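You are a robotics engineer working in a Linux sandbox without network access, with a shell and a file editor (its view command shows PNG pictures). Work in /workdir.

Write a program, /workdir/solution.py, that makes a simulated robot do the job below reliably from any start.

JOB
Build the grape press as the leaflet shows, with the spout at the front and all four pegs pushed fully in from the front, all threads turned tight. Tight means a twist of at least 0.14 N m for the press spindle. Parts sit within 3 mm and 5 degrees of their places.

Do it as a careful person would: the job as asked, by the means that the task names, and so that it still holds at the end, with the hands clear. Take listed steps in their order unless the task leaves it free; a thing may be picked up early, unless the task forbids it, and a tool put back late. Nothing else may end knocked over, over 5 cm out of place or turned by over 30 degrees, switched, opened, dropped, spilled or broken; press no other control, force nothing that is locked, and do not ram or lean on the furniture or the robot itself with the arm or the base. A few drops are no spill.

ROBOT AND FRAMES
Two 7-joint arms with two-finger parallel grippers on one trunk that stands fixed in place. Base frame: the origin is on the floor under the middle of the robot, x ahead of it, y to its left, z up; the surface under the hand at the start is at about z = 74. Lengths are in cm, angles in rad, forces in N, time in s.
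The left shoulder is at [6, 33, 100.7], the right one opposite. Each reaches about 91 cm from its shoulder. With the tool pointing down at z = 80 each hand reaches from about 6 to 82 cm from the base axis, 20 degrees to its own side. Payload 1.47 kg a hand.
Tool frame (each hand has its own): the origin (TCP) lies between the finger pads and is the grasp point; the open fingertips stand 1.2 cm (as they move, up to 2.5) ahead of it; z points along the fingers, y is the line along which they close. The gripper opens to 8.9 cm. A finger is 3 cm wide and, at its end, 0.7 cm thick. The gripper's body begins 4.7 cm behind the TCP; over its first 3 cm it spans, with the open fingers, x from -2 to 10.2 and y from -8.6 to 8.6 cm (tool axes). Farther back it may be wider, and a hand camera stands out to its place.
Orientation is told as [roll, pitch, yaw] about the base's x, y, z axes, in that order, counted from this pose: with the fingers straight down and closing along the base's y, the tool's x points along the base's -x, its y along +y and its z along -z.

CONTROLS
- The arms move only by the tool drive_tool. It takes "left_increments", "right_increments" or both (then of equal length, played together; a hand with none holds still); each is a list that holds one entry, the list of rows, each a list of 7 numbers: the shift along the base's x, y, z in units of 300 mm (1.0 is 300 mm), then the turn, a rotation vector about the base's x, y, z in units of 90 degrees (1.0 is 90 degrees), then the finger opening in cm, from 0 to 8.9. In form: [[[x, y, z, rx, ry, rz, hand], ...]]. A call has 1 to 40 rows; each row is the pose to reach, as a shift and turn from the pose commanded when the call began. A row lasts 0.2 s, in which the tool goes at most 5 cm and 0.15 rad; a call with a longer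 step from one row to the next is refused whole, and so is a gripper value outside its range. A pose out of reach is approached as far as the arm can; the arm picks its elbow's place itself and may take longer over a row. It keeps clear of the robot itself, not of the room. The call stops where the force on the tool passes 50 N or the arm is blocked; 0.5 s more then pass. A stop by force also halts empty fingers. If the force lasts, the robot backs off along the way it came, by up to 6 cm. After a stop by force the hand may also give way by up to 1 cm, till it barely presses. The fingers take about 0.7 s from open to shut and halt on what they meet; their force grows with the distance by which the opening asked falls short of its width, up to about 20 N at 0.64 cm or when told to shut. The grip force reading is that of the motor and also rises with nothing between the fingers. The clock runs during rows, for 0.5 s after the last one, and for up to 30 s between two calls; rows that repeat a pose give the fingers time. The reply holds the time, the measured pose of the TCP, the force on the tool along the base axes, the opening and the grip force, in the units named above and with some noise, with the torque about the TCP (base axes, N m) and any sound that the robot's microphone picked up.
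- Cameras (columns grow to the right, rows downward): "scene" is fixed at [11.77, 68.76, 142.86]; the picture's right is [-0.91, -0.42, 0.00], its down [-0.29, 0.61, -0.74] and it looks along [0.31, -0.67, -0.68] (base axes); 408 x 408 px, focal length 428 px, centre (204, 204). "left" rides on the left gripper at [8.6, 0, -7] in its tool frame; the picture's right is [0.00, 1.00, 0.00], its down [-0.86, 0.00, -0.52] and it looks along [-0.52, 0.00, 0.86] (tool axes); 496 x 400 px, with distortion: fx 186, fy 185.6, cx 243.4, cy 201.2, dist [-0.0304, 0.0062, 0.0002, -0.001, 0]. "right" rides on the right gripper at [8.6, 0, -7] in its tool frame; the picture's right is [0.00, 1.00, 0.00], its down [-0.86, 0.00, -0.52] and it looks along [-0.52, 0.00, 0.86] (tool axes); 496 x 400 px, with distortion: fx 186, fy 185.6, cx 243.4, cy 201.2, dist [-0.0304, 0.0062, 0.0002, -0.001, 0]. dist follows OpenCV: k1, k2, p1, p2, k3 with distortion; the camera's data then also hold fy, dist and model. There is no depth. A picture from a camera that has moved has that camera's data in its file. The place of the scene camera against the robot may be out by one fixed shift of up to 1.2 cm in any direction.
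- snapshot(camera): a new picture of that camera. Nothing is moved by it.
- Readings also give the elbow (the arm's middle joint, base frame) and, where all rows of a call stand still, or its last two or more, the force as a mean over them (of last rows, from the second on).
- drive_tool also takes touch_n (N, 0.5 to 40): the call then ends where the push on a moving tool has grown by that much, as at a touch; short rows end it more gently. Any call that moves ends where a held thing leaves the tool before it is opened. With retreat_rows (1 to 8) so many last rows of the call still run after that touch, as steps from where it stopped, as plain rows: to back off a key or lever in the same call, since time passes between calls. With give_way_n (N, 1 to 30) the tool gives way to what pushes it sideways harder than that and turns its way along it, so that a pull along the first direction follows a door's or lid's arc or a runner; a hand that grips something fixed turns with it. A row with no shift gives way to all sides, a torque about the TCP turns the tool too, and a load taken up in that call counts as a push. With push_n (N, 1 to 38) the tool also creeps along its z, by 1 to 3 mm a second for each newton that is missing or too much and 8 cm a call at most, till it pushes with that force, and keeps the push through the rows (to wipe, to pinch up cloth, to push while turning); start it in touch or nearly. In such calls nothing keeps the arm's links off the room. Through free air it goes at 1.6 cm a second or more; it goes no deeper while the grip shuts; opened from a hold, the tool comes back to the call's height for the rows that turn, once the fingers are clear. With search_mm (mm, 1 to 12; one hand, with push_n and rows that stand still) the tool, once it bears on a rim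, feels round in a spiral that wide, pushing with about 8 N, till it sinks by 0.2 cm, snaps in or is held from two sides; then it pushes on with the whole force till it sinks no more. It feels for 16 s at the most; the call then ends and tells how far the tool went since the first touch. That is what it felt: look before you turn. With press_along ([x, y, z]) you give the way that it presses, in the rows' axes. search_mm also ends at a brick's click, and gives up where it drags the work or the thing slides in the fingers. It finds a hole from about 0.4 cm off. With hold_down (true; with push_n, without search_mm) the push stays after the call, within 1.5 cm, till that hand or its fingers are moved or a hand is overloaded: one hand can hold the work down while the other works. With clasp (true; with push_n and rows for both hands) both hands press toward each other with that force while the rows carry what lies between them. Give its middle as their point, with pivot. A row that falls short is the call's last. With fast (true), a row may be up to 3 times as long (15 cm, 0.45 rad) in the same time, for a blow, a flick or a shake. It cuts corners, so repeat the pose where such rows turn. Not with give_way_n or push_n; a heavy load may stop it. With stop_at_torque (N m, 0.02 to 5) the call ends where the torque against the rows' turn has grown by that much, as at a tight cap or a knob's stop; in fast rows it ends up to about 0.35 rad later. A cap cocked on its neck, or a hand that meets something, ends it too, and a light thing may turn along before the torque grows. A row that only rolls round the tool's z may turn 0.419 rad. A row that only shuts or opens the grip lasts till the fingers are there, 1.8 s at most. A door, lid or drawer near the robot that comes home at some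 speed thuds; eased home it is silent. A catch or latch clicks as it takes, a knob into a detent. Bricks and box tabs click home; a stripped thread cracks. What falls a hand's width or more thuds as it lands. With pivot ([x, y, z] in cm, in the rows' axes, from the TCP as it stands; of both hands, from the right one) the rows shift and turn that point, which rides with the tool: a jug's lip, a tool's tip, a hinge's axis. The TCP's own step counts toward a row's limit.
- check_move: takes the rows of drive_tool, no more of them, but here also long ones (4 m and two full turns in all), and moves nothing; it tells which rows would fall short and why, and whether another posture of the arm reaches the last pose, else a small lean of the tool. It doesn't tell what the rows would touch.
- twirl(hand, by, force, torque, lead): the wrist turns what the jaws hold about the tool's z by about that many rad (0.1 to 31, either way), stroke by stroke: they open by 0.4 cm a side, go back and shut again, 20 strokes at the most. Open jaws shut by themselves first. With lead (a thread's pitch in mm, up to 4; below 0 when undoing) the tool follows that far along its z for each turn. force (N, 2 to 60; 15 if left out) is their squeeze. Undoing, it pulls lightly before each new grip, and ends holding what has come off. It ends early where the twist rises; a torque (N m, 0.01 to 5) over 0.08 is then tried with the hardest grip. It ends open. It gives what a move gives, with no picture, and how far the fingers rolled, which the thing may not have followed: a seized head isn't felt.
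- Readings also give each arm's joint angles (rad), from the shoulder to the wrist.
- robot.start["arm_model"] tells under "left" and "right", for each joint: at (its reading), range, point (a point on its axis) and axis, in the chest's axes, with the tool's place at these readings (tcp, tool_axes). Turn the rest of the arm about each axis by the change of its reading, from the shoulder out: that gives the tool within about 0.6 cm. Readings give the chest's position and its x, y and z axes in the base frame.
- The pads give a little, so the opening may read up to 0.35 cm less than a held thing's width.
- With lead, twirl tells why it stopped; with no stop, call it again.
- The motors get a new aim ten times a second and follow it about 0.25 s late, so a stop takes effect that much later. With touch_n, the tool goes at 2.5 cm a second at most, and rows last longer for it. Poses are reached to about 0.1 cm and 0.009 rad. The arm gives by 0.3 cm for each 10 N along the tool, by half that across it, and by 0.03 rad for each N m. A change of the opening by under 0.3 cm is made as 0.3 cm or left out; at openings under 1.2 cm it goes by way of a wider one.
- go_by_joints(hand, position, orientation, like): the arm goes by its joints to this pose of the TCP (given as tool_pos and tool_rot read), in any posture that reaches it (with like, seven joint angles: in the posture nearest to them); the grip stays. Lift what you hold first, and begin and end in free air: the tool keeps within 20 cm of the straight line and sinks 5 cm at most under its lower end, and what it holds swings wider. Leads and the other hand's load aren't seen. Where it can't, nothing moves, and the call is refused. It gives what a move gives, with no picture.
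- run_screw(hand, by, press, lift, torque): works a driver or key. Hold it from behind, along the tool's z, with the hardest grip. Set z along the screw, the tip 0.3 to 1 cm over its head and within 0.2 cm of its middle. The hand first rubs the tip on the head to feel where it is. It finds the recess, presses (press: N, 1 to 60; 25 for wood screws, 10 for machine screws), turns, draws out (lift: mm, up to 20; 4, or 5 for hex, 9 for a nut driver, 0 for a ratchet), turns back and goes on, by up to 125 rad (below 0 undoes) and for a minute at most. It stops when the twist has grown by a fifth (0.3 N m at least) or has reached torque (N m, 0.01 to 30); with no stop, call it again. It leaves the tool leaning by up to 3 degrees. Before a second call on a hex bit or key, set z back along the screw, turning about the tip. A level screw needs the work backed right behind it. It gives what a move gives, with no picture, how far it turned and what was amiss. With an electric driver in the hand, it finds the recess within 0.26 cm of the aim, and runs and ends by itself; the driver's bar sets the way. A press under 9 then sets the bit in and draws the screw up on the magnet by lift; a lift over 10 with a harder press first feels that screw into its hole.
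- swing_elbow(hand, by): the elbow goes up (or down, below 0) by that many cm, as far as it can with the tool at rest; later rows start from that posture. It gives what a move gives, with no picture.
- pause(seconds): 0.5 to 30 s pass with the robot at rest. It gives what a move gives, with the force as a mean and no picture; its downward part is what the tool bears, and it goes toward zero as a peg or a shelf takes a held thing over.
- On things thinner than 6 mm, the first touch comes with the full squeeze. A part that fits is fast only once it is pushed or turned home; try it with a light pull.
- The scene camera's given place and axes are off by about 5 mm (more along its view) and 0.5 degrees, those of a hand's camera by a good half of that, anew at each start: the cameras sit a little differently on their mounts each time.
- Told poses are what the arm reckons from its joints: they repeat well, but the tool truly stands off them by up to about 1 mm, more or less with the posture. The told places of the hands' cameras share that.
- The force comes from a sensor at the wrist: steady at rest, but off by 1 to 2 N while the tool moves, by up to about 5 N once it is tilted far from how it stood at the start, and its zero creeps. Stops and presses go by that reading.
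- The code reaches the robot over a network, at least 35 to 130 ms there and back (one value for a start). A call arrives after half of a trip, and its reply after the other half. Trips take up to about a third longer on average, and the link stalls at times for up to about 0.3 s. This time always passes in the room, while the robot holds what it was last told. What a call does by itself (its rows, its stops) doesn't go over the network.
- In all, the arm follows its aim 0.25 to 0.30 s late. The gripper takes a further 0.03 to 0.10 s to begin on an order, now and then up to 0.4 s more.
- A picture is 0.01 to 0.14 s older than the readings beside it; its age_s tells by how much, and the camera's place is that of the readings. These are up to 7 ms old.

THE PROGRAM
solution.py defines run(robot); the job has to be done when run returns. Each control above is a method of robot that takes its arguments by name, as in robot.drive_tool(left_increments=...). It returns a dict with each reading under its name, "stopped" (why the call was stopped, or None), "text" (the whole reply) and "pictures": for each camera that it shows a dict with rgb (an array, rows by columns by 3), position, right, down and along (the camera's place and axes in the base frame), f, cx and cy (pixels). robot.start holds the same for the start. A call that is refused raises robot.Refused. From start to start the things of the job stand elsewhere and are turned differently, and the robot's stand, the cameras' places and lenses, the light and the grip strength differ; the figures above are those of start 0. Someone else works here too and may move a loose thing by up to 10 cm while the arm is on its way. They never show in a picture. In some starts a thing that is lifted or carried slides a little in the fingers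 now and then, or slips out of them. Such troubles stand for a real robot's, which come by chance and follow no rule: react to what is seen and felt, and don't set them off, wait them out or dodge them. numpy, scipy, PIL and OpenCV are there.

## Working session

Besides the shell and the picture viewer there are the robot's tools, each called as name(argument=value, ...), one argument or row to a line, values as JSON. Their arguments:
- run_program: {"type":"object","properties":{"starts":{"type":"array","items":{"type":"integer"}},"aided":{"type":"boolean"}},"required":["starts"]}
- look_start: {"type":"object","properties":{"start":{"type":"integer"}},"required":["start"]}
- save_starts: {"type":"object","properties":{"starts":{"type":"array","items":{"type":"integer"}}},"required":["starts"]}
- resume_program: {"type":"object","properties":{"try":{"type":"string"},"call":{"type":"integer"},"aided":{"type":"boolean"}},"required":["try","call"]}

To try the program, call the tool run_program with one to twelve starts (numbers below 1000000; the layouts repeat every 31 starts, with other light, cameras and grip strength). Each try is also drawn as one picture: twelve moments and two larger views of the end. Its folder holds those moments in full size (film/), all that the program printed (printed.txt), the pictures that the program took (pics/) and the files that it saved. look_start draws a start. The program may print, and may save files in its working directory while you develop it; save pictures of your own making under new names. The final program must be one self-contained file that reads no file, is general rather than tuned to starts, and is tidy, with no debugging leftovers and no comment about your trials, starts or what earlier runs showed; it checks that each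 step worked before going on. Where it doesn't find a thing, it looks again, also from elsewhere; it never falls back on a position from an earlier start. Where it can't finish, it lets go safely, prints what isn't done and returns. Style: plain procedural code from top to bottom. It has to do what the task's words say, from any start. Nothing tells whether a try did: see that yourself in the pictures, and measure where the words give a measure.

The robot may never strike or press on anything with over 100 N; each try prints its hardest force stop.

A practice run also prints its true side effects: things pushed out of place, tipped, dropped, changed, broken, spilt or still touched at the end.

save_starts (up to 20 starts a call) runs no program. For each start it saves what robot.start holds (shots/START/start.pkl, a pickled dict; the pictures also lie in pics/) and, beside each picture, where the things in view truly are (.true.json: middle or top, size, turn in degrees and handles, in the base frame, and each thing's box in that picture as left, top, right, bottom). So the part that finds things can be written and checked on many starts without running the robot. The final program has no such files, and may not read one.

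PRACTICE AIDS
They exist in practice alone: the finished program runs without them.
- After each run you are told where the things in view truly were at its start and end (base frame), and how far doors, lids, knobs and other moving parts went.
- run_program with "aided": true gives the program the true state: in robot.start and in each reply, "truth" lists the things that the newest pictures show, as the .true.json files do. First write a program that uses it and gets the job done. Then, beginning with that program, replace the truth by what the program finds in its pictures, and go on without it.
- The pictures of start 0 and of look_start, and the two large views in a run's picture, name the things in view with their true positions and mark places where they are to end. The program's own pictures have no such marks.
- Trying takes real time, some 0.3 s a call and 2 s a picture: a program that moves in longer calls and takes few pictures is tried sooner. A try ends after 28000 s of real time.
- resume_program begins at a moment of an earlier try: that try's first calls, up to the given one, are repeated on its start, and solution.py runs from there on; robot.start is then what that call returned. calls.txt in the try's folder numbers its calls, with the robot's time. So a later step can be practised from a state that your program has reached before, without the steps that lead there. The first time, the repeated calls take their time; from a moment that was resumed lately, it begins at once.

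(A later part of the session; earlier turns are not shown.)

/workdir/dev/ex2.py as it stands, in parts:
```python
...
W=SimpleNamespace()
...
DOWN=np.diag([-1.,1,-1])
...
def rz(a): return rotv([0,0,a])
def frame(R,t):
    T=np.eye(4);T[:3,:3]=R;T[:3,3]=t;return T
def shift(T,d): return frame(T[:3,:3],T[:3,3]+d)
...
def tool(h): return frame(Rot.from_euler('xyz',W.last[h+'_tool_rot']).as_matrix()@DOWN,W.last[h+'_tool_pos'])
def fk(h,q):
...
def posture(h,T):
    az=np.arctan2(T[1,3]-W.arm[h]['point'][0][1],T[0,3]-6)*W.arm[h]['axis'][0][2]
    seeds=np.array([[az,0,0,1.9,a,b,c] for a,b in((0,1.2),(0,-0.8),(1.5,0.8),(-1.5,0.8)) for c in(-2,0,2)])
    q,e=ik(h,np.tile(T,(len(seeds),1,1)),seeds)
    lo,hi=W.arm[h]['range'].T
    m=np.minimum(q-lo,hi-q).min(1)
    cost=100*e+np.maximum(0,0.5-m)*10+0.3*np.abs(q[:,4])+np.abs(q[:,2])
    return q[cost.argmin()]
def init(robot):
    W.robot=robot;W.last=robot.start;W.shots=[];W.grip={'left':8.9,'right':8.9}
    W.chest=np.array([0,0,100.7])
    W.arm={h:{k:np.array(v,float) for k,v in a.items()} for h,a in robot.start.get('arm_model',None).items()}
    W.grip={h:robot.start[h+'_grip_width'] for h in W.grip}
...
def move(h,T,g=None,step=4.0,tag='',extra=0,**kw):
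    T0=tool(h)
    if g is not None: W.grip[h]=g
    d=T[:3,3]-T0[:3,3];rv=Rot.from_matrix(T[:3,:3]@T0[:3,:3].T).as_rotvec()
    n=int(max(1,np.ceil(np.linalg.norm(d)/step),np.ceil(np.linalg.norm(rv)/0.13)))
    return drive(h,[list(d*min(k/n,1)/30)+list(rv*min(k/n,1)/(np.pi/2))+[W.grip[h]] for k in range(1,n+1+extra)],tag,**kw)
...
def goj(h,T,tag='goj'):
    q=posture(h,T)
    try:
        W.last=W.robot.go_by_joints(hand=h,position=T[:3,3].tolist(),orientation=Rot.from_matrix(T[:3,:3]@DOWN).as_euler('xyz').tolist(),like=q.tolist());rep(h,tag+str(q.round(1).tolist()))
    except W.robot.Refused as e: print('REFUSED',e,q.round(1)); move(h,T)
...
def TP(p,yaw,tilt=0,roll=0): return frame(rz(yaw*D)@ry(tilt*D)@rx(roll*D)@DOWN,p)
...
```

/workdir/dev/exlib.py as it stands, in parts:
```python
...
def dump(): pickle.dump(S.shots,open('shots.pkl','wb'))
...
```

```bash
cd /workdir && grep -A1 -E "^\[(turn|more)" runs/016_start0/printed.txt | grep -v "^--" | sed -E 's/ q\[[^]]*\]//; s/stop=.*//; s/ F\[[^]]*\]//; s/ t[0-9.]* p\[[^]]*\]//' | paste - - | sed -n '7,28p' | cut -c1-170; grep -i -E "crack|sound|click" runs/016_start0/printed.txt runs/015_start0/printed.txt | head
```

```text
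[turn] r[-0.002, 0.004, 1.569] M[-0.05, 0.09, 0.01] w3.15 gf19.7 	   truth [([49.9, -12.0, 96.7], 90.0, 0, [91.8, 101.6])]
[turn] r[-0.004, 0.002, 1.946] M[-0.02, -0.05, -0.13] w3.15 gf19.5 	    | stopped in row 15 (left hand): the torque grew by the amount asked; the commanded pose is now th
[more] r[-0.002, 0.002, 1.897] M[-0.03, -0.01, 0.07] w3.15 gf19.8 	   truth [([49.9, -11.9, 96.4], -72.0, 0, [91.5, 101.3])]
[more] r[-0.003, 0.001, 1.838] M[-0.07, 0.05, 0.12] w3.15 gf19.9 	   truth [([49.9, -11.9, 96.4], -75.0, 0, [91.6, 101.3])]
[more] r[-0.003, 0.0, 1.777] M[-0.04, 0.02, 0.14] w3.15 gf19.9 	   truth [([49.9, -11.9, 96.4], -79.0, 0, [91.6, 101.3])]
[more] r[-0.004, 0.0, 1.717] M[-0.08, 0.02, 0.17] w3.15 gf19.8 	   truth [([49.9, -11.9, 96.4], -82.0, 0, [91.6, 101.3])]
[more] r[-0.004, -0.002, 1.664] M[-0.02, -0.01, 0.18] w3.15 gf20.6 	   truth [([49.9, -11.9, 96.4], -84.0, 0, [91.6, 101.3])]
[more] r[-0.003, -0.004, 1.595] M[0.02, 0.04, 0.13] w3.15 gf19.9 	   truth [([50.0, -11.9, 96.4], -84.0, 0, [91.6, 101.3])]
[more] r[-0.003, -0.002, 1.538] M[-0.03, 0.06, 0.08] w3.15 gf19.9 	   truth [([50.0, -12.0, 96.4], -84.0, 0, [91.6, 101.3])]
[more] r[-0.002, -0.002, 1.478] M[-0.04, 0.05, 0.19] w3.11 gf19.1 	   truth [([50.0, -12.0, 96.4], -84.0, 0, [91.6, 101.3])]
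[more] r[-0.004, -0.002, 1.424] M[0.0, -0.02, 0.2] w3.11 gf20.2 	   truth [([50.0, -11.9, 96.4], -86.0, 0, [91.6, 101.3])]
[more] r[-0.002, -0.002, 1.36] M[-0.04, -0.1, 0.21] w3.11 gf20.0 	   truth [([49.9, -11.9, 96.4], -89.0, 0, [91.6, 101.3])]
[more] r[-0.002, -0.002, 1.302] M[-0.05, -0.02, 0.24] w3.11 gf19.8 	   truth [([49.9, -11.9, 96.4], -91.0, 0, [91.6, 101.3])]
[more] r[-0.002, -0.002, 1.242] M[-0.04, -0.02, 0.26] w3.15 gf19.1 	   truth [([50.0, -11.9, 96.4], -91.0, 0, [91.6, 101.3])]
[more] r[-0.002, -0.002, 1.182] M[-0.06, -0.02, 0.23] w3.15 gf19.7 	   truth [([50.0, -11.9, 96.4], -91.0, 0, [91.6, 101.3])]
[more] r[0.002, 0.003, 1.115] M[-0.05, -0.05, 0.14] w3.15 gf20.5 	   truth [([50.0, -11.9, 96.4], -91.0, 0, [91.6, 101.3])]
[more] r[-0.002, 0.003, 1.059] M[-0.07, -0.06, 0.14] w3.15 gf20.0 	   truth [([49.9, -11.9, 96.4], -91.0, 0, [91.5, 101.3])]
[more] r[-0.003, 0.002, 1.004] M[-0.03, -0.05, 0.37] w3.11 gf19.9 	   truth [([49.9, -11.9, 96.4], -91.0, 0, [91.6, 101.3])]
[more] r[-0.003, 0.002, 0.974] M[-0.04, 0.01, 1.25] w3.26 gf19.8 	   truth [([49.9, -11.9, 96.4], -91.0, 0, [91.6, 101.3])]
[more] r[-0.003, 0.002, 0.918] M[-0.08, 0.06, 1.36] w3.51 gf20.0 	   truth [([49.9, -11.9, 96.4], -91.0, 0, [91.6, 101.3])]
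[more] r[-0.003, 0.002, 0.859] M[-0.02, -0.02, 1.54] w3.85 gf20.2 	   truth [([50.0, -11.9, 96.4], -91.0, 0, [91.6, 101.3])]
[more] r[-0.004, 0.002, 0.805] M[-0.05, 0.04, 1.75] w4.14 gf20.4 	   truth [([49.9, -11.9, 96.4], -91.0, 0, [91.6, 101.3])]
```

```bash
cd /workdir
python - <<'E'
import pickle,numpy as np
s=pickle.load(open('shots/0/start.pkl','rb'))
print([k for k in s])
for h in('left','right'):
    a=s['arm_model'][h]
    for k,v in a.items(): print(h,k,np.round(v,2).tolist())
for i in range(0,31,3):
    s=pickle.load(open(f'shots/{i}/start.pkl','rb'))
    print(i,s['pictures']['scene']['position'],s['left_tool_pos'],s['right_tool_pos'],s['left_joint angles'],s['right_joint angles'],s['chest position'])
E
```

```text
['stopped', 'text', 't', 'left_tool_pos', 'left_tool_rot', 'left_wrist_force', 'left_torque', 'left_grip_width', 'left_grip_force', 'left_joint angles', 'left_elbow', 'right_tool_pos', 'right_tool_rot', 'right_wrist_force', 'right_torque', 'right_grip_width', 'right_grip_force', 'right_joint angles', 'right_elbow', 'chest position', 'chest axes', 'pictures', 'arm_model']
left at [0.65, -0.19, 0.04, 1.92, 0.01, 1.41, -2.46]
left range [[-3.05, 3.05], [-2.02, 2.06], [-3.05, 3.05], [-0.05, 3.16], [-3.05, 3.05], [-1.66, 3.11], [-3.05, 3.05]]
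left point [[6.0, 33.0, 0.0], [6.0, 33.0, 0.0], [1.59, 36.32, 28.77], [5.58, 33.06, 29.76], [32.76, 10.92, 31.89], [32.76, 10.92, 31.89], [38.67, 6.12, 22.2]]
left axis [[0.0, 0.0, -1.0], [0.6, 0.8, 0.0], [0.15, -0.11, -0.98], [0.63, 0.78, 0.01], [-0.77, 0.62, 0.16], [0.63, 0.78, -0.0], [-0.0, 0.0, 1.0]]Traceback (most recent call last):
  File "<stdin>", line 6, in <module>
    return _wrapfunc(a, 'round', decimals=decimals, out=out)
    return _wrapit(obj, method, *args, **kwds)
    result = getattr(arr, method)(*args, **kwds)
numpy._core._exceptions._UFuncOutputCastingError: Cannot cast ufunc 'multiply' output from dtype('float64') to dtype('bool') with casting rule 'same_kind'
```

```bash
cd /workdir && python - <<'E'
import cv2,numpy as np
ims=[cv2.resize(cv2.imread(f'shots/{i}/pics/000_scene.png'),(340,340),interpolation=cv2.INTER_AREA) for i in (1,2,3,4,5,6,7,8,9,12,16,25)]
cv2.imwrite('tmp/a.png',np.vstack([np.hstack(ims[i:i+4]) for i in(0,4,8)]))
E
```

```text
(no output)
```

View /workdir/tmp/a.png

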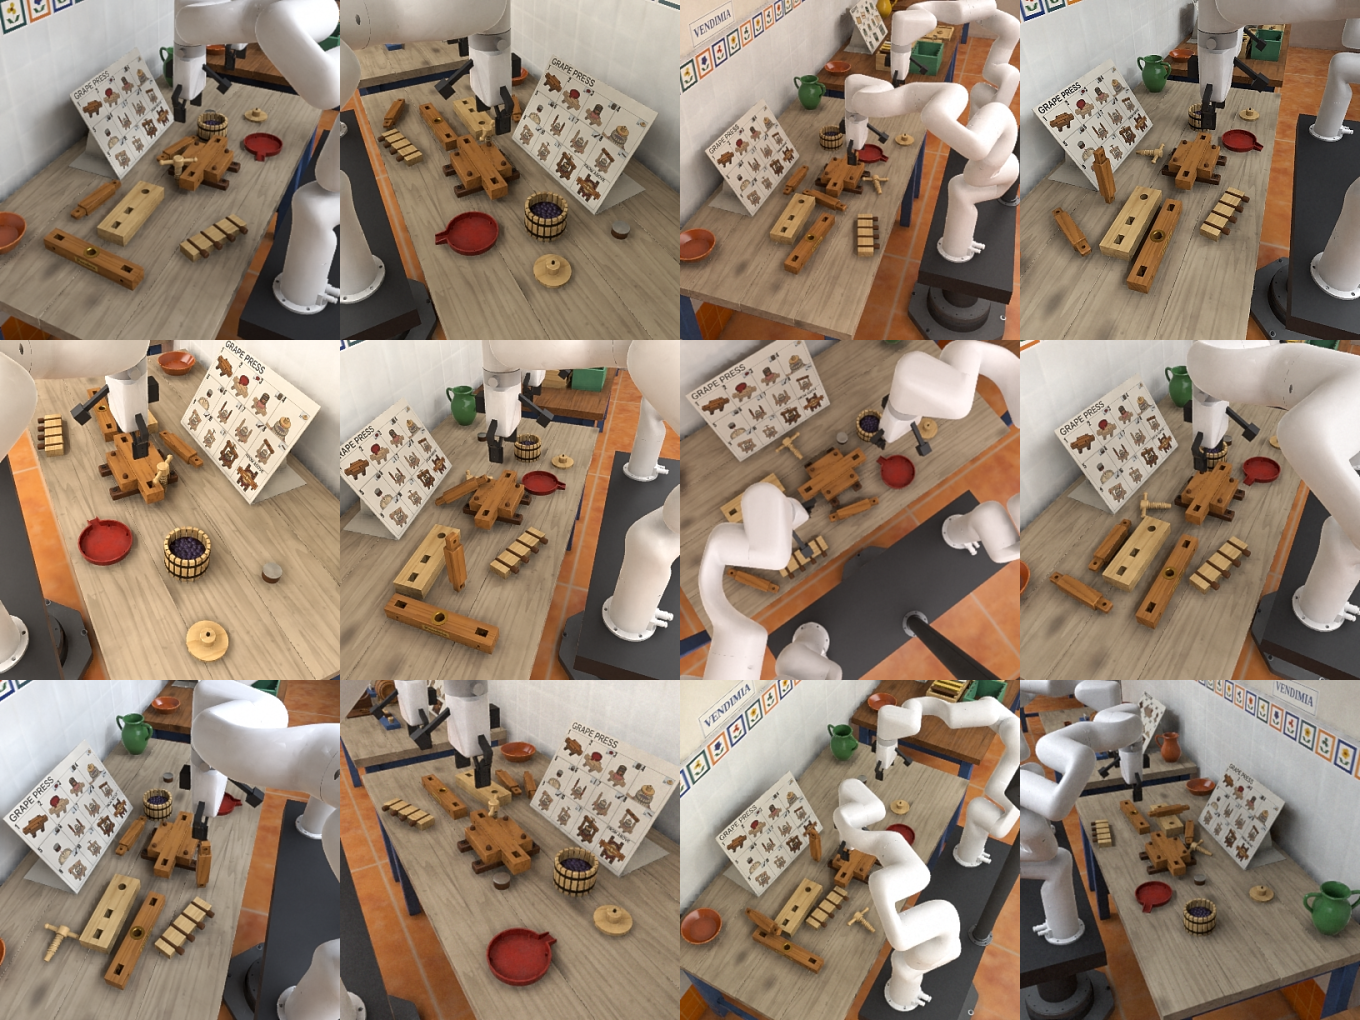

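```bash
cd /workdir && python - <<'E'
import pickle,numpy as np
s=pickle.load(open('shots/0/start.pkl','rb'))
for h in('left','right'):
    a=s['arm_model'][h]
    for k,v in a.items():
        if h=='left' and k in('at','range','point','axis'): continue
        print(h,k,np.round(np.array(v,float),2).tolist())
for i in range(0,31,3):
    s=pickle.load(open(f'shots/{i}/start.pkl','rb'))
    print(i,np.round(s['pictures']['scene']['position']),s['left_tool_pos'],s['right_tool_pos'],np.round(s['left_joint angles'],1),np.round(s['right_joint angles'],1))
print(s['pictures']['left'].keys())
E
```

```text
left slides [0.0, 0.0, 0.0, 0.0, 0.0, 0.0, 0.0]
left tcp [38.68, 6.09, 7.22]
left tool_axes [[-1.0, -0.0, -0.0], [-0.0, 1.0, -0.0], [0.0, -0.0, -1.0]]
right at [1.27, -0.8, -0.7, 2.18, -0.48, 1.62, -2.43]
right range [[-3.05, 3.05], [-2.02, 2.06], [-3.05, 3.05], [-0.05, 3.16], [-3.05, 3.05], [-1.66, 3.11], [-3.05, 3.05]]
right point [[6.0, -33.0, 0.0], [6.0, -33.0, 0.0], [-0.34, -53.11, 20.34], [3.72, -51.47, 23.23], [31.72, -32.1, 31.81], [31.72, -32.1, 31.81], [37.48, -27.14, 22.11]]
right axis [[0.0, 0.0, 1.0], [-0.95, 0.3, 0.0], [-0.22, -0.69, 0.69], [-0.6, 0.66, 0.46], [0.76, 0.65, 0.05], [-0.65, 0.76, 0.0], [-0.0, 0.0, -1.0]]
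right slides [0.0, 0.0, 0.0, 0.0, 0.0, 0.0, 0.0]
right tcp [37.47, -27.14, 7.13]
right tool_axes [[-1.0, -0.0, 0.0], [-0.0, 1.0, 0.0], [-0.0, 0.0, -1.0]]
0 [ 12.  69. 143.] [38.67, 6.08, 107.94] [37.47, -27.14, 107.84] [ 0.6 -0.2  0.   1.9  0.   1.4 -2.5] [ 1.3 -0.8 -0.7  2.2 -0.5  1.6 -2.4]
3 [  5. 153. 193.] [43.88, 26.78, 101.86] [38.08, -9.14, 111.03] [ 1.  -0.4 -0.7  2.2 -0.3  1.3 -2.7] [ 0.8 -0.3 -0.2  1.9 -0.   1.5 -2.5]
6 [ 17.  88. 149.] [41.17, 21.13, 108.07] [44.07, -14.14, 105.79] [ 0.7 -0.4 -0.3  2.1 -0.1  1.4 -2.7] [ 1.5 -0.3 -0.9  2.  -0.2  1.4 -2.5]
9 [ 27.  65. 158.] [37.14, 12.37, 108.51] [39.22, -24.57, 105.27] [ 1.1 -0.4 -0.4  2.1 -0.1  1.5 -2.4] [ 1.3 -0.7 -0.8  2.2 -0.5  1.5 -2.4]
12 [ 18. -78. 140.] [42.76, 17.73, 102.37] [44.04, -14.27, 106.23] [ 1.2 -0.4 -0.7  2.2 -0.3  1.3 -2.5] [ 1.4 -0.3 -0.9  2.  -0.2  1.4 -2.5]
15 [ -6. 136. 185.] [43.34, 16.21, 107.41] [41.46, -20.59, 106.85] [ 0.7 -0.2 -0.2  2.  -0.1  1.4 -2.7] [ 1.4 -0.6 -0.8  2.1 -0.4  1.5 -2.4]
18 [ 25. -88. 143.] [43.18, 16.58, 106.37] [43.2, -16.66, 105.68] [ 0.7 -0.3 -0.2  2.  -0.1  1.4 -2.7] [ 1.5 -0.4 -0.9  2.  -0.3  1.4 -2.4]
21 [  23. -123.  158.] [46.12, 4.87, 98.56] [42.0, -46.36, 106.01] [ 0.5  0.1  0.2  1.9 -0.   1.2 -2.5] [-1.3 -0.5  0.7  2.1  0.3  1.4  2.5]
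24 [ 21. -85. 148.] [45.26, 9.64, 105.42] [36.99, -27.86, 108.68] [ 0.5 -0.1  0.1  1.9  0.   1.3 -2.6] [ 1.3 -0.8 -0.7  2.2 -0.5  1.7 -2.4]
27 [ 44. -86. 140.] [35.13, 17.34, 109.61] [42.17, -19.04, 104.59] [ 0.9 -0.5 -0.3  2.1 -0.2  1.5 -2.5] [ 1.4 -0.5 -0.8  2.1 -0.4  1.4 -2.4]
30 [  7. -43. 221.] [36.7, 13.65, 110.49] [40.16, -22.9, 109.81] [ 1.1 -0.4 -0.4  2.  -0.2  1.5 -2.4] [ 1.4 -0.6 -0.7  2.  -0.4  1.6 -2.4]
dict_keys(['position', 'right', 'down', 'along', 'f', 'cx', 'cy', 'fy', 'dist', 'model', 'age_s', 'rgb'])
```

```bash
cd /workdir && cat dev/ex2.py > solution.py && cat >> solution.py <<'E'
import re
def run(robot):
    global rep
    rep=lambda *a:None
    init(robot); ev=[]; rng=np.random.default_rng(int(robot.start['left_tool_pos'][0]*100))
    def park(h):
        s=1 if h=='left' else -1
        move(h,frame(tool(h)[:3,:3],[40,s*42,108])); goj(h,TP([35,s*45,108],180+s*20)); goj(h,TP([22,s*68,106],180+s*65))
    park('left');park('right')
    for h in('left','right'):
        s=1 if h=='left' else -1
        for k in range(110):
            y=rng.uniform(-30,45)
            for T in (TP([42,s*np.clip(y,-5,40),108],180,20),): 
                try:
                    q=posture(h,T); W.last=robot.go_by_joints(hand=h,position=T[:3,3].tolist(),orientation=Rot.from_matrix(T[:3,:3]@DOWN).as_euler('xyz').tolist(),like=q.tolist())
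                except robot.Refused as e:
                    move(h,T); 
                    try: W.last=robot.go_by_joints(hand=h,position=T[:3,3].tolist(),orientation=Rot.from_matrix(T[:3,:3]@DOWN).as_euler('xyz').tolist(),like=q.tolist())
                    except robot.Refused as e: pass
            if rng.random()<0.3:
                try: W.last=robot.swing_elbow(hand=h,by=-rng.uniform(1,5))
                except robot.Refused: pass
            R=TP([0,0,0],180+rng.uniform(-50,50),rng.uniform(0,80))@frame(rz(rng.uniform(-1,1)),[0,0,0])
            T=frame(R[:3,:3],[rng.uniform(26,38),s*y,rng.uniform(88,106)])
            for T in (T,frame(R[:3,:3],[rng.uniform(5,15),s*y,rng.uniform(85,100)])):
                r=move(h,T)
                m=re.search(r'\(row \d+: ([^;]*);',r['text'])
                ev.append((h,m.group(1) if m else (r['stopped'] or ''),r['left_joint angles'],r['right_joint angles']))
                if m or r['stopped']: break
            move(h,shift(tool(h),np.array([8,0,6])))
        T=TP([42,s*20,110],180,0); move(h,T); park(h)
    pickle.dump((ev,robot.start['arm_model']),open('ev.pkl','wb'))
    from collections import Counter
    print(Counter(e[:2] for e in ev))
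E
```

```text
(no output)
```

run_program(
  starts=[0],
  aided=true,
)

```text
start 0: the program ran to its end; ended at 1886 s after 883 calls; force stops 0; side effects: none; picture: runs/017_start0/film.png
truly, at the start (base frame, cm): must pan middle [41.7, -36.9, 75.0], turned 21.0 degrees; grape basket middle [60.1, -24.4, 77.7], turned -32.0 degrees; pressing plate middle [39.0, -60.3, 76.1], turned -150.0 degrees; thrust block middle [57.7, -48.0, 75.2], turned -55.0 degrees; press beam middle [48.2, 27.5, 75.9], turned 86.0 degrees; press post middle [31.5, 31.2, 75.6], turned -67.0 degrees; walnut peg middle [37.4, 18.7, 76.5], turned -122.0 degrees; walnut peg middle [32.5, 10.9, 76.5], turned -122.0 degrees; press post middle [68.4, 6.6, 75.6], turned 179.0 degrees; walnut peg middle [35.0, 14.8, 76.5], turned -122.0 degrees; walnut peg middle [30.1, 7.0, 76.5], turned -122.0 degrees; press spindle middle [69.6, 21.4, 78.8], turned 92.0 degrees; peg holder middle [34.6, 12.4, 75.3], turned -122.0 degrees; post holder middle [59.5, 17.0, 75.9], turned -90.0 degrees
truly, at the end (base frame, cm): must pan middle [41.7, -36.9, 75.0], turned 21.0 degrees; grape basket middle [60.1, -24.4, 77.7], turned -32.0 degrees; pressing plate middle [39.0, -60.3, 76.1], turned -150.0 degrees; thrust block middle [57.7, -48.0, 75.2], turned -55.0 degrees; press beam middle [48.2, 27.5, 75.9], turned 86.0 degrees; press post middle [31.5, 31.2, 75.6], turned -67.0 degrees; walnut peg middle [37.4, 18.7, 76.5], turned -122.0 degrees; walnut peg middle [32.5, 10.9, 76.5], turned -122.0 degrees; press post middle [68.4, 6.6, 75.6], turned 179.0 degrees; walnut peg middle [35.0, 14.8, 76.5], turned -122.0 degrees; walnut peg middle [30.1, 7.0, 76.5], turned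 -122.0 degrees; press spindle middle [69.6, 21.4, 78.8], turned 92.0 degrees
Counter({('left', ''): 117, ('right', ''): 107, ('left', "the arm would meet the robot's body"): 32, ('right', "the arm would meet the robot's body"): 32, ('right', 'the arm would meet the other arm'): 26, ('left', 'the arm would meet the other arm'): 24, ('right', 'joint 2, 4 at its end (1 is at the shoulder)'): 13, ('left', 'joint 2, 4 at its end (1 is at the shoulder)'): 12, ('right', 'joint 4 at its end (1 is at the shoulder)'): 6, ('left', 'joint 4 at its end (1 is at the shoulder)'): 5, ('left', 'the arm is stretched'): 2, ('right', 'joint 1, 7 at its end (1 is at the shoulder)'): 1, ('right', 'joint 4, 7 at its end (1 is at the shoulder)'): 1, ('right', 'the arm is stretched'): 1})
```

```bash
cd /workdir && cat > dev/selfcol.py <<'E'
import sys,pickle; sys.path.insert(0,'dev')
from ex2 import *
ev,am=pickle.load(open('runs/017_start0/ev.pkl','rb'))
W.chest=np.array([0,0,100.7]);W.arm={h:{k:np.array(v,float) for k,v in a.items()} for h,a in am.items()}
def skel(h,q):
    R,p,a,c=fk(h,np.array([q]));R,p,a,c=R[0],p[0],a[0],c[0]
    z=R[:,2];a5=a[4]*np.sign(a[4]@(c[4]-c[3]));wr=p-24.6*z
    seg=dict(col=(c[0]-[0,0,26.7],c[0]),upper=(c[0],c[2]),el=(c[2],c[3]),el2=(c[3],c[4]-34.25*a5),fore=(c[4]-34.25*a5,c[4]),w=(c[4],wr),l6=(wr,p-15*z),body=(p-15*z,p-4.7*z),fing=(p-4.7*z,p+2*z),cam=(p-12*z,p+R@[9,0,-8]))
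    return {k:np.linspace(*v,30) for k,v in seg.items()},p
def dist(A,B): return np.linalg.norm(A[:,None]-B[None],axis=2).min()
if __name__=='__main__':
  for h,why,ql,qr in ev:
    if 'meet' not in why: continue
    S,p=skel(h,ql if h=='left' else qr);O,_=skel('right' if h=='left' else 'left',qr if h=='left' else ql)
    q=ql if h=='left' else qr
    if 'other' in why:
        d=sorted((round(dist(S[a],O[b]),1),a,b) for a in S for b in O)[:3]
        print(h[0],'other',' '.join(f'{a}-{b}:{x}' for x,a,b in d))
    else:
        d=sorted((round(dist(S[a],S[b]),1),a,b) for a in('w','l6','body','fing','cam') for b in('col','upper'))[:2]
        m=min(((S[a][:,0].min(),a,S[a][S[a][:,0].argmin()].round().tolist()) for a in S if a not in('col','upper','el')))
        print(h[0],'body',' '.join(f'{a}-{b}:{x}' for x,a,b in d),m[1:],S['w'][0].round(),'q4',round(q[3],2),'q6',round(q[5],2))
E
python dev/selfcol.py | sort | awk 'NR%2==0'
```

```text
l body body-col:12.2 body-upper:12.2 ('el2', [-22.0, 45.0, 110.0]) [  6.  26. 113.] q4 3.13 q6 1.62
l body body-col:12.3 body-upper:12.3 ('el2', [-22.0, 49.0, 105.0]) [  6.  33. 117.] q4 3.07 q6 1.62
l body body-col:12.7 body-upper:12.7 ('el2', [-23.0, 28.0, 115.0]) [ 11.  34. 118.] q4 3.01 q6 1.62
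l body body-col:13.0 body-upper:13.0 ('el2', [3.0, 63.0, 101.0]) [ 10.  30. 113.] q4 3.16 q6 1.6
l body body-col:13.2 body-upper:13.2 ('el2', [-4.0, 3.0, 100.0]) [  5.  32. 115.] q4 3.14 q6 1.6
l body body-col:13.5 fing-col:13.5 ('el2', [-21.0, 13.0, 97.0]) [-11.  45.  96.] q4 2.89 q6 1.62
l body body-col:14.4 body-upper:14.4 ('el2', [-7.0, 51.0, 124.0]) [  5.  22. 111.] q4 3.09 q6 1.64
l body body-col:15.1 body-upper:15.1 ('el2', [-25.0, 21.0, 106.0]) [ -1.  43. 118.] q4 2.9 q6 1.57
l body body-col:9.3 body-upper:9.3 ('el2', [-28.0, 34.0, 103.0]) [  1.  30. 121.] q4 2.9 q6 1.83
l body cam-upper:26.1 fing-upper:28.2 ('l6', [-4.0, -5.0, 101.0]) [ -3.  -3. 108.] q4 2.31 q6 2.44
l body fing-col:14.3 fing-upper:14.3 ('el2', [-27.0, 29.0, 107.0]) [  4.  21. 120.] q4 2.85 q6 1.62
l body fing-col:30.8 fing-upper:30.8 ('fore', [-3.0, 1.0, 110.0]) [ -3.   1. 110.] q4 2.42 q6 1.78
l body w-col:13.2 w-upper:13.2 ('fore', [10.0, 29.0, 113.0]) [ 10.  29. 113.] q4 3.17 q6 2.84
l body w-upper:27.8 w-col:27.9 ('l6', [-4.0, 4.0, 102.0]) [  2.   6. 107.] q4 2.67 q6 0.76
l body w-upper:33.4 w-col:34.4 ('l6', [-4.0, -3.0, 101.0]) [  0.  -0. 107.] q4 2.44 q6 1.25
l body w-upper:36.5 w-col:38.9 ('l6', [-5.0, -7.0, 112.0]) [ -2.  -2. 116.] q4 2.27 q6 1.48
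l other cam-upper:15.8 cam-col:15.9 l6-upper:18.0
l other l6-upper:13.7 w-upper:13.7 fore-upper:17.6
l other l6-upper:14.3 w-upper:14.3 fore-upper:17.5
l other l6-upper:15.1 w-upper:15.1 body-upper:18.7
l other l6-upper:15.2 w-upper:15.2 fore-upper:19.9
l other l6-upper:15.5 w-upper:15.5 body-upper:18.6
l other l6-upper:15.7 w-upper:15.7 fore-upper:20.1
l other l6-upper:16.0 w-upper:16.0 fore-upper:19.9
l other l6-upper:17.2 w-upper:17.2 l6-col:20.4
l other l6-upper:17.6 w-upper:17.6 fore-upper:18.6
l other l6-upper:18.0 w-upper:18.0 body-upper:18.7
l other w-upper:16.2 fore-upper:16.3 l6-upper:16.8
r body body-col:11.2 body-upper:11.2 ('el2', [-22.0, -16.0, 105.0]) [  4. -33. 119.] q4 2.98 q6 1.72
r body body-col:12.1 body-upper:12.1 ('fore', [4.0, -26.0, 112.0]) [  4. -26. 112.] q4 3.15 q6 1.98
r body body-col:12.5 body-upper:12.5 ('el2', [3.0, -60.0, 114.0]) [  7. -25. 115.] q4 3.04 q6 1.9
r body body-col:14.0 body-upper:14.0 ('el2', [-23.0, -48.0, 100.0]) [  2. -31. 116.] q4 3.09 q6 1.52
r body cam-col:12.9 cam-upper:12.9 ('el2', [4.0, -6.0, 113.0]) [  8. -41. 117.] q4 3.01 q6 1.63
r body cam-col:9.7 cam-upper:9.7 ('el2', [-25.0, -20.0, 103.0]) [ -7. -49.  97.] q4 2.92 q6 1.47
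r body cam-upper:28.4 fing-col:28.4 ('l6', [-3.0, 6.0, 116.0]) [ -2.   0. 121.] q4 2.23 q6 1.81
r body fing-col:24.2 body-col:24.4 ('l6', [-4.0, -2.0, 96.0]) [ -3.  -4. 103.] q4 2.58 q6 1.78
r body l6-col:10.9 l6-upper:10.9 ('el2', [-6.0, -49.0, 123.0]) [ 11. -22. 107.] q4 3.16 q6 0.47
r body l6-col:12.3 l6-upper:12.3 ('el2', [-6.0, -58.0, 112.0]) [ 21. -37. 102.] q4 3.1 q6 0.27
r body w-col:12.3 w-upper:12.3 ('el2', [-3.0, -54.0, 119.0]) [ 18. -30. 106.] q4 3.14 q6 0.55
r body w-col:13.7 w-upper:13.7 ('el2', [-21.0, -19.0, 110.0]) [  3. -44. 109.] q4 3.15 q6 1.45
r body w-col:27.4 w-upper:27.4 ('el2', [-24.0, -40.0, 118.0]) [ -6. -11. 112.] q4 2.68 q6 0.93
r body w-upper:28.3 w-col:28.4 ('l6', [-3.0, -1.0, 105.0]) [  1.  -6. 109.] q4 2.65 q6 1.0
r body w-upper:36.9 fing-col:38.0 ('l6', [-4.0, 9.0, 112.0]) [ -2.   3. 116.] q4 2.24 q6 1.35
r body w-upper:40.3 l6-upper:47.3 ('el2', [-8.0, -9.0, 126.0]) [ 16.  13. 115.] q4 1.85 q6 0.87
r other l6-upper:11.3 w-upper:11.3 fore-upper:14.0
r other l6-upper:14.1 w-upper:14.1 fore-upper:17.4
r other l6-upper:14.5 w-upper:14.5 fore-upper:19.1
r other l6-upper:14.7 w-upper:14.7 body-upper:19.5
r other l6-upper:14.8 w-upper:14.8 l6-el:15.2
r other l6-upper:15.3 w-upper:15.3 l6-el:17.3
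r other l6-upper:15.5 w-upper:15.5 body-upper:20.5
r other l6-upper:15.7 w-upper:15.7 body-upper:19.5
r other l6-upper:16.0 w-upper:16.0 l6-col:21.1
r other l6-upper:16.5 w-upper:16.5 body-upper:19.4
r other l6-upper:17.2 w-upper:17.2 l6-col:17.4
r other l6-upper:17.9 w-upper:17.9 l6-el:19.1
r other w-upper:15.7 fore-upper:15.8 l6-upper:16.3
```

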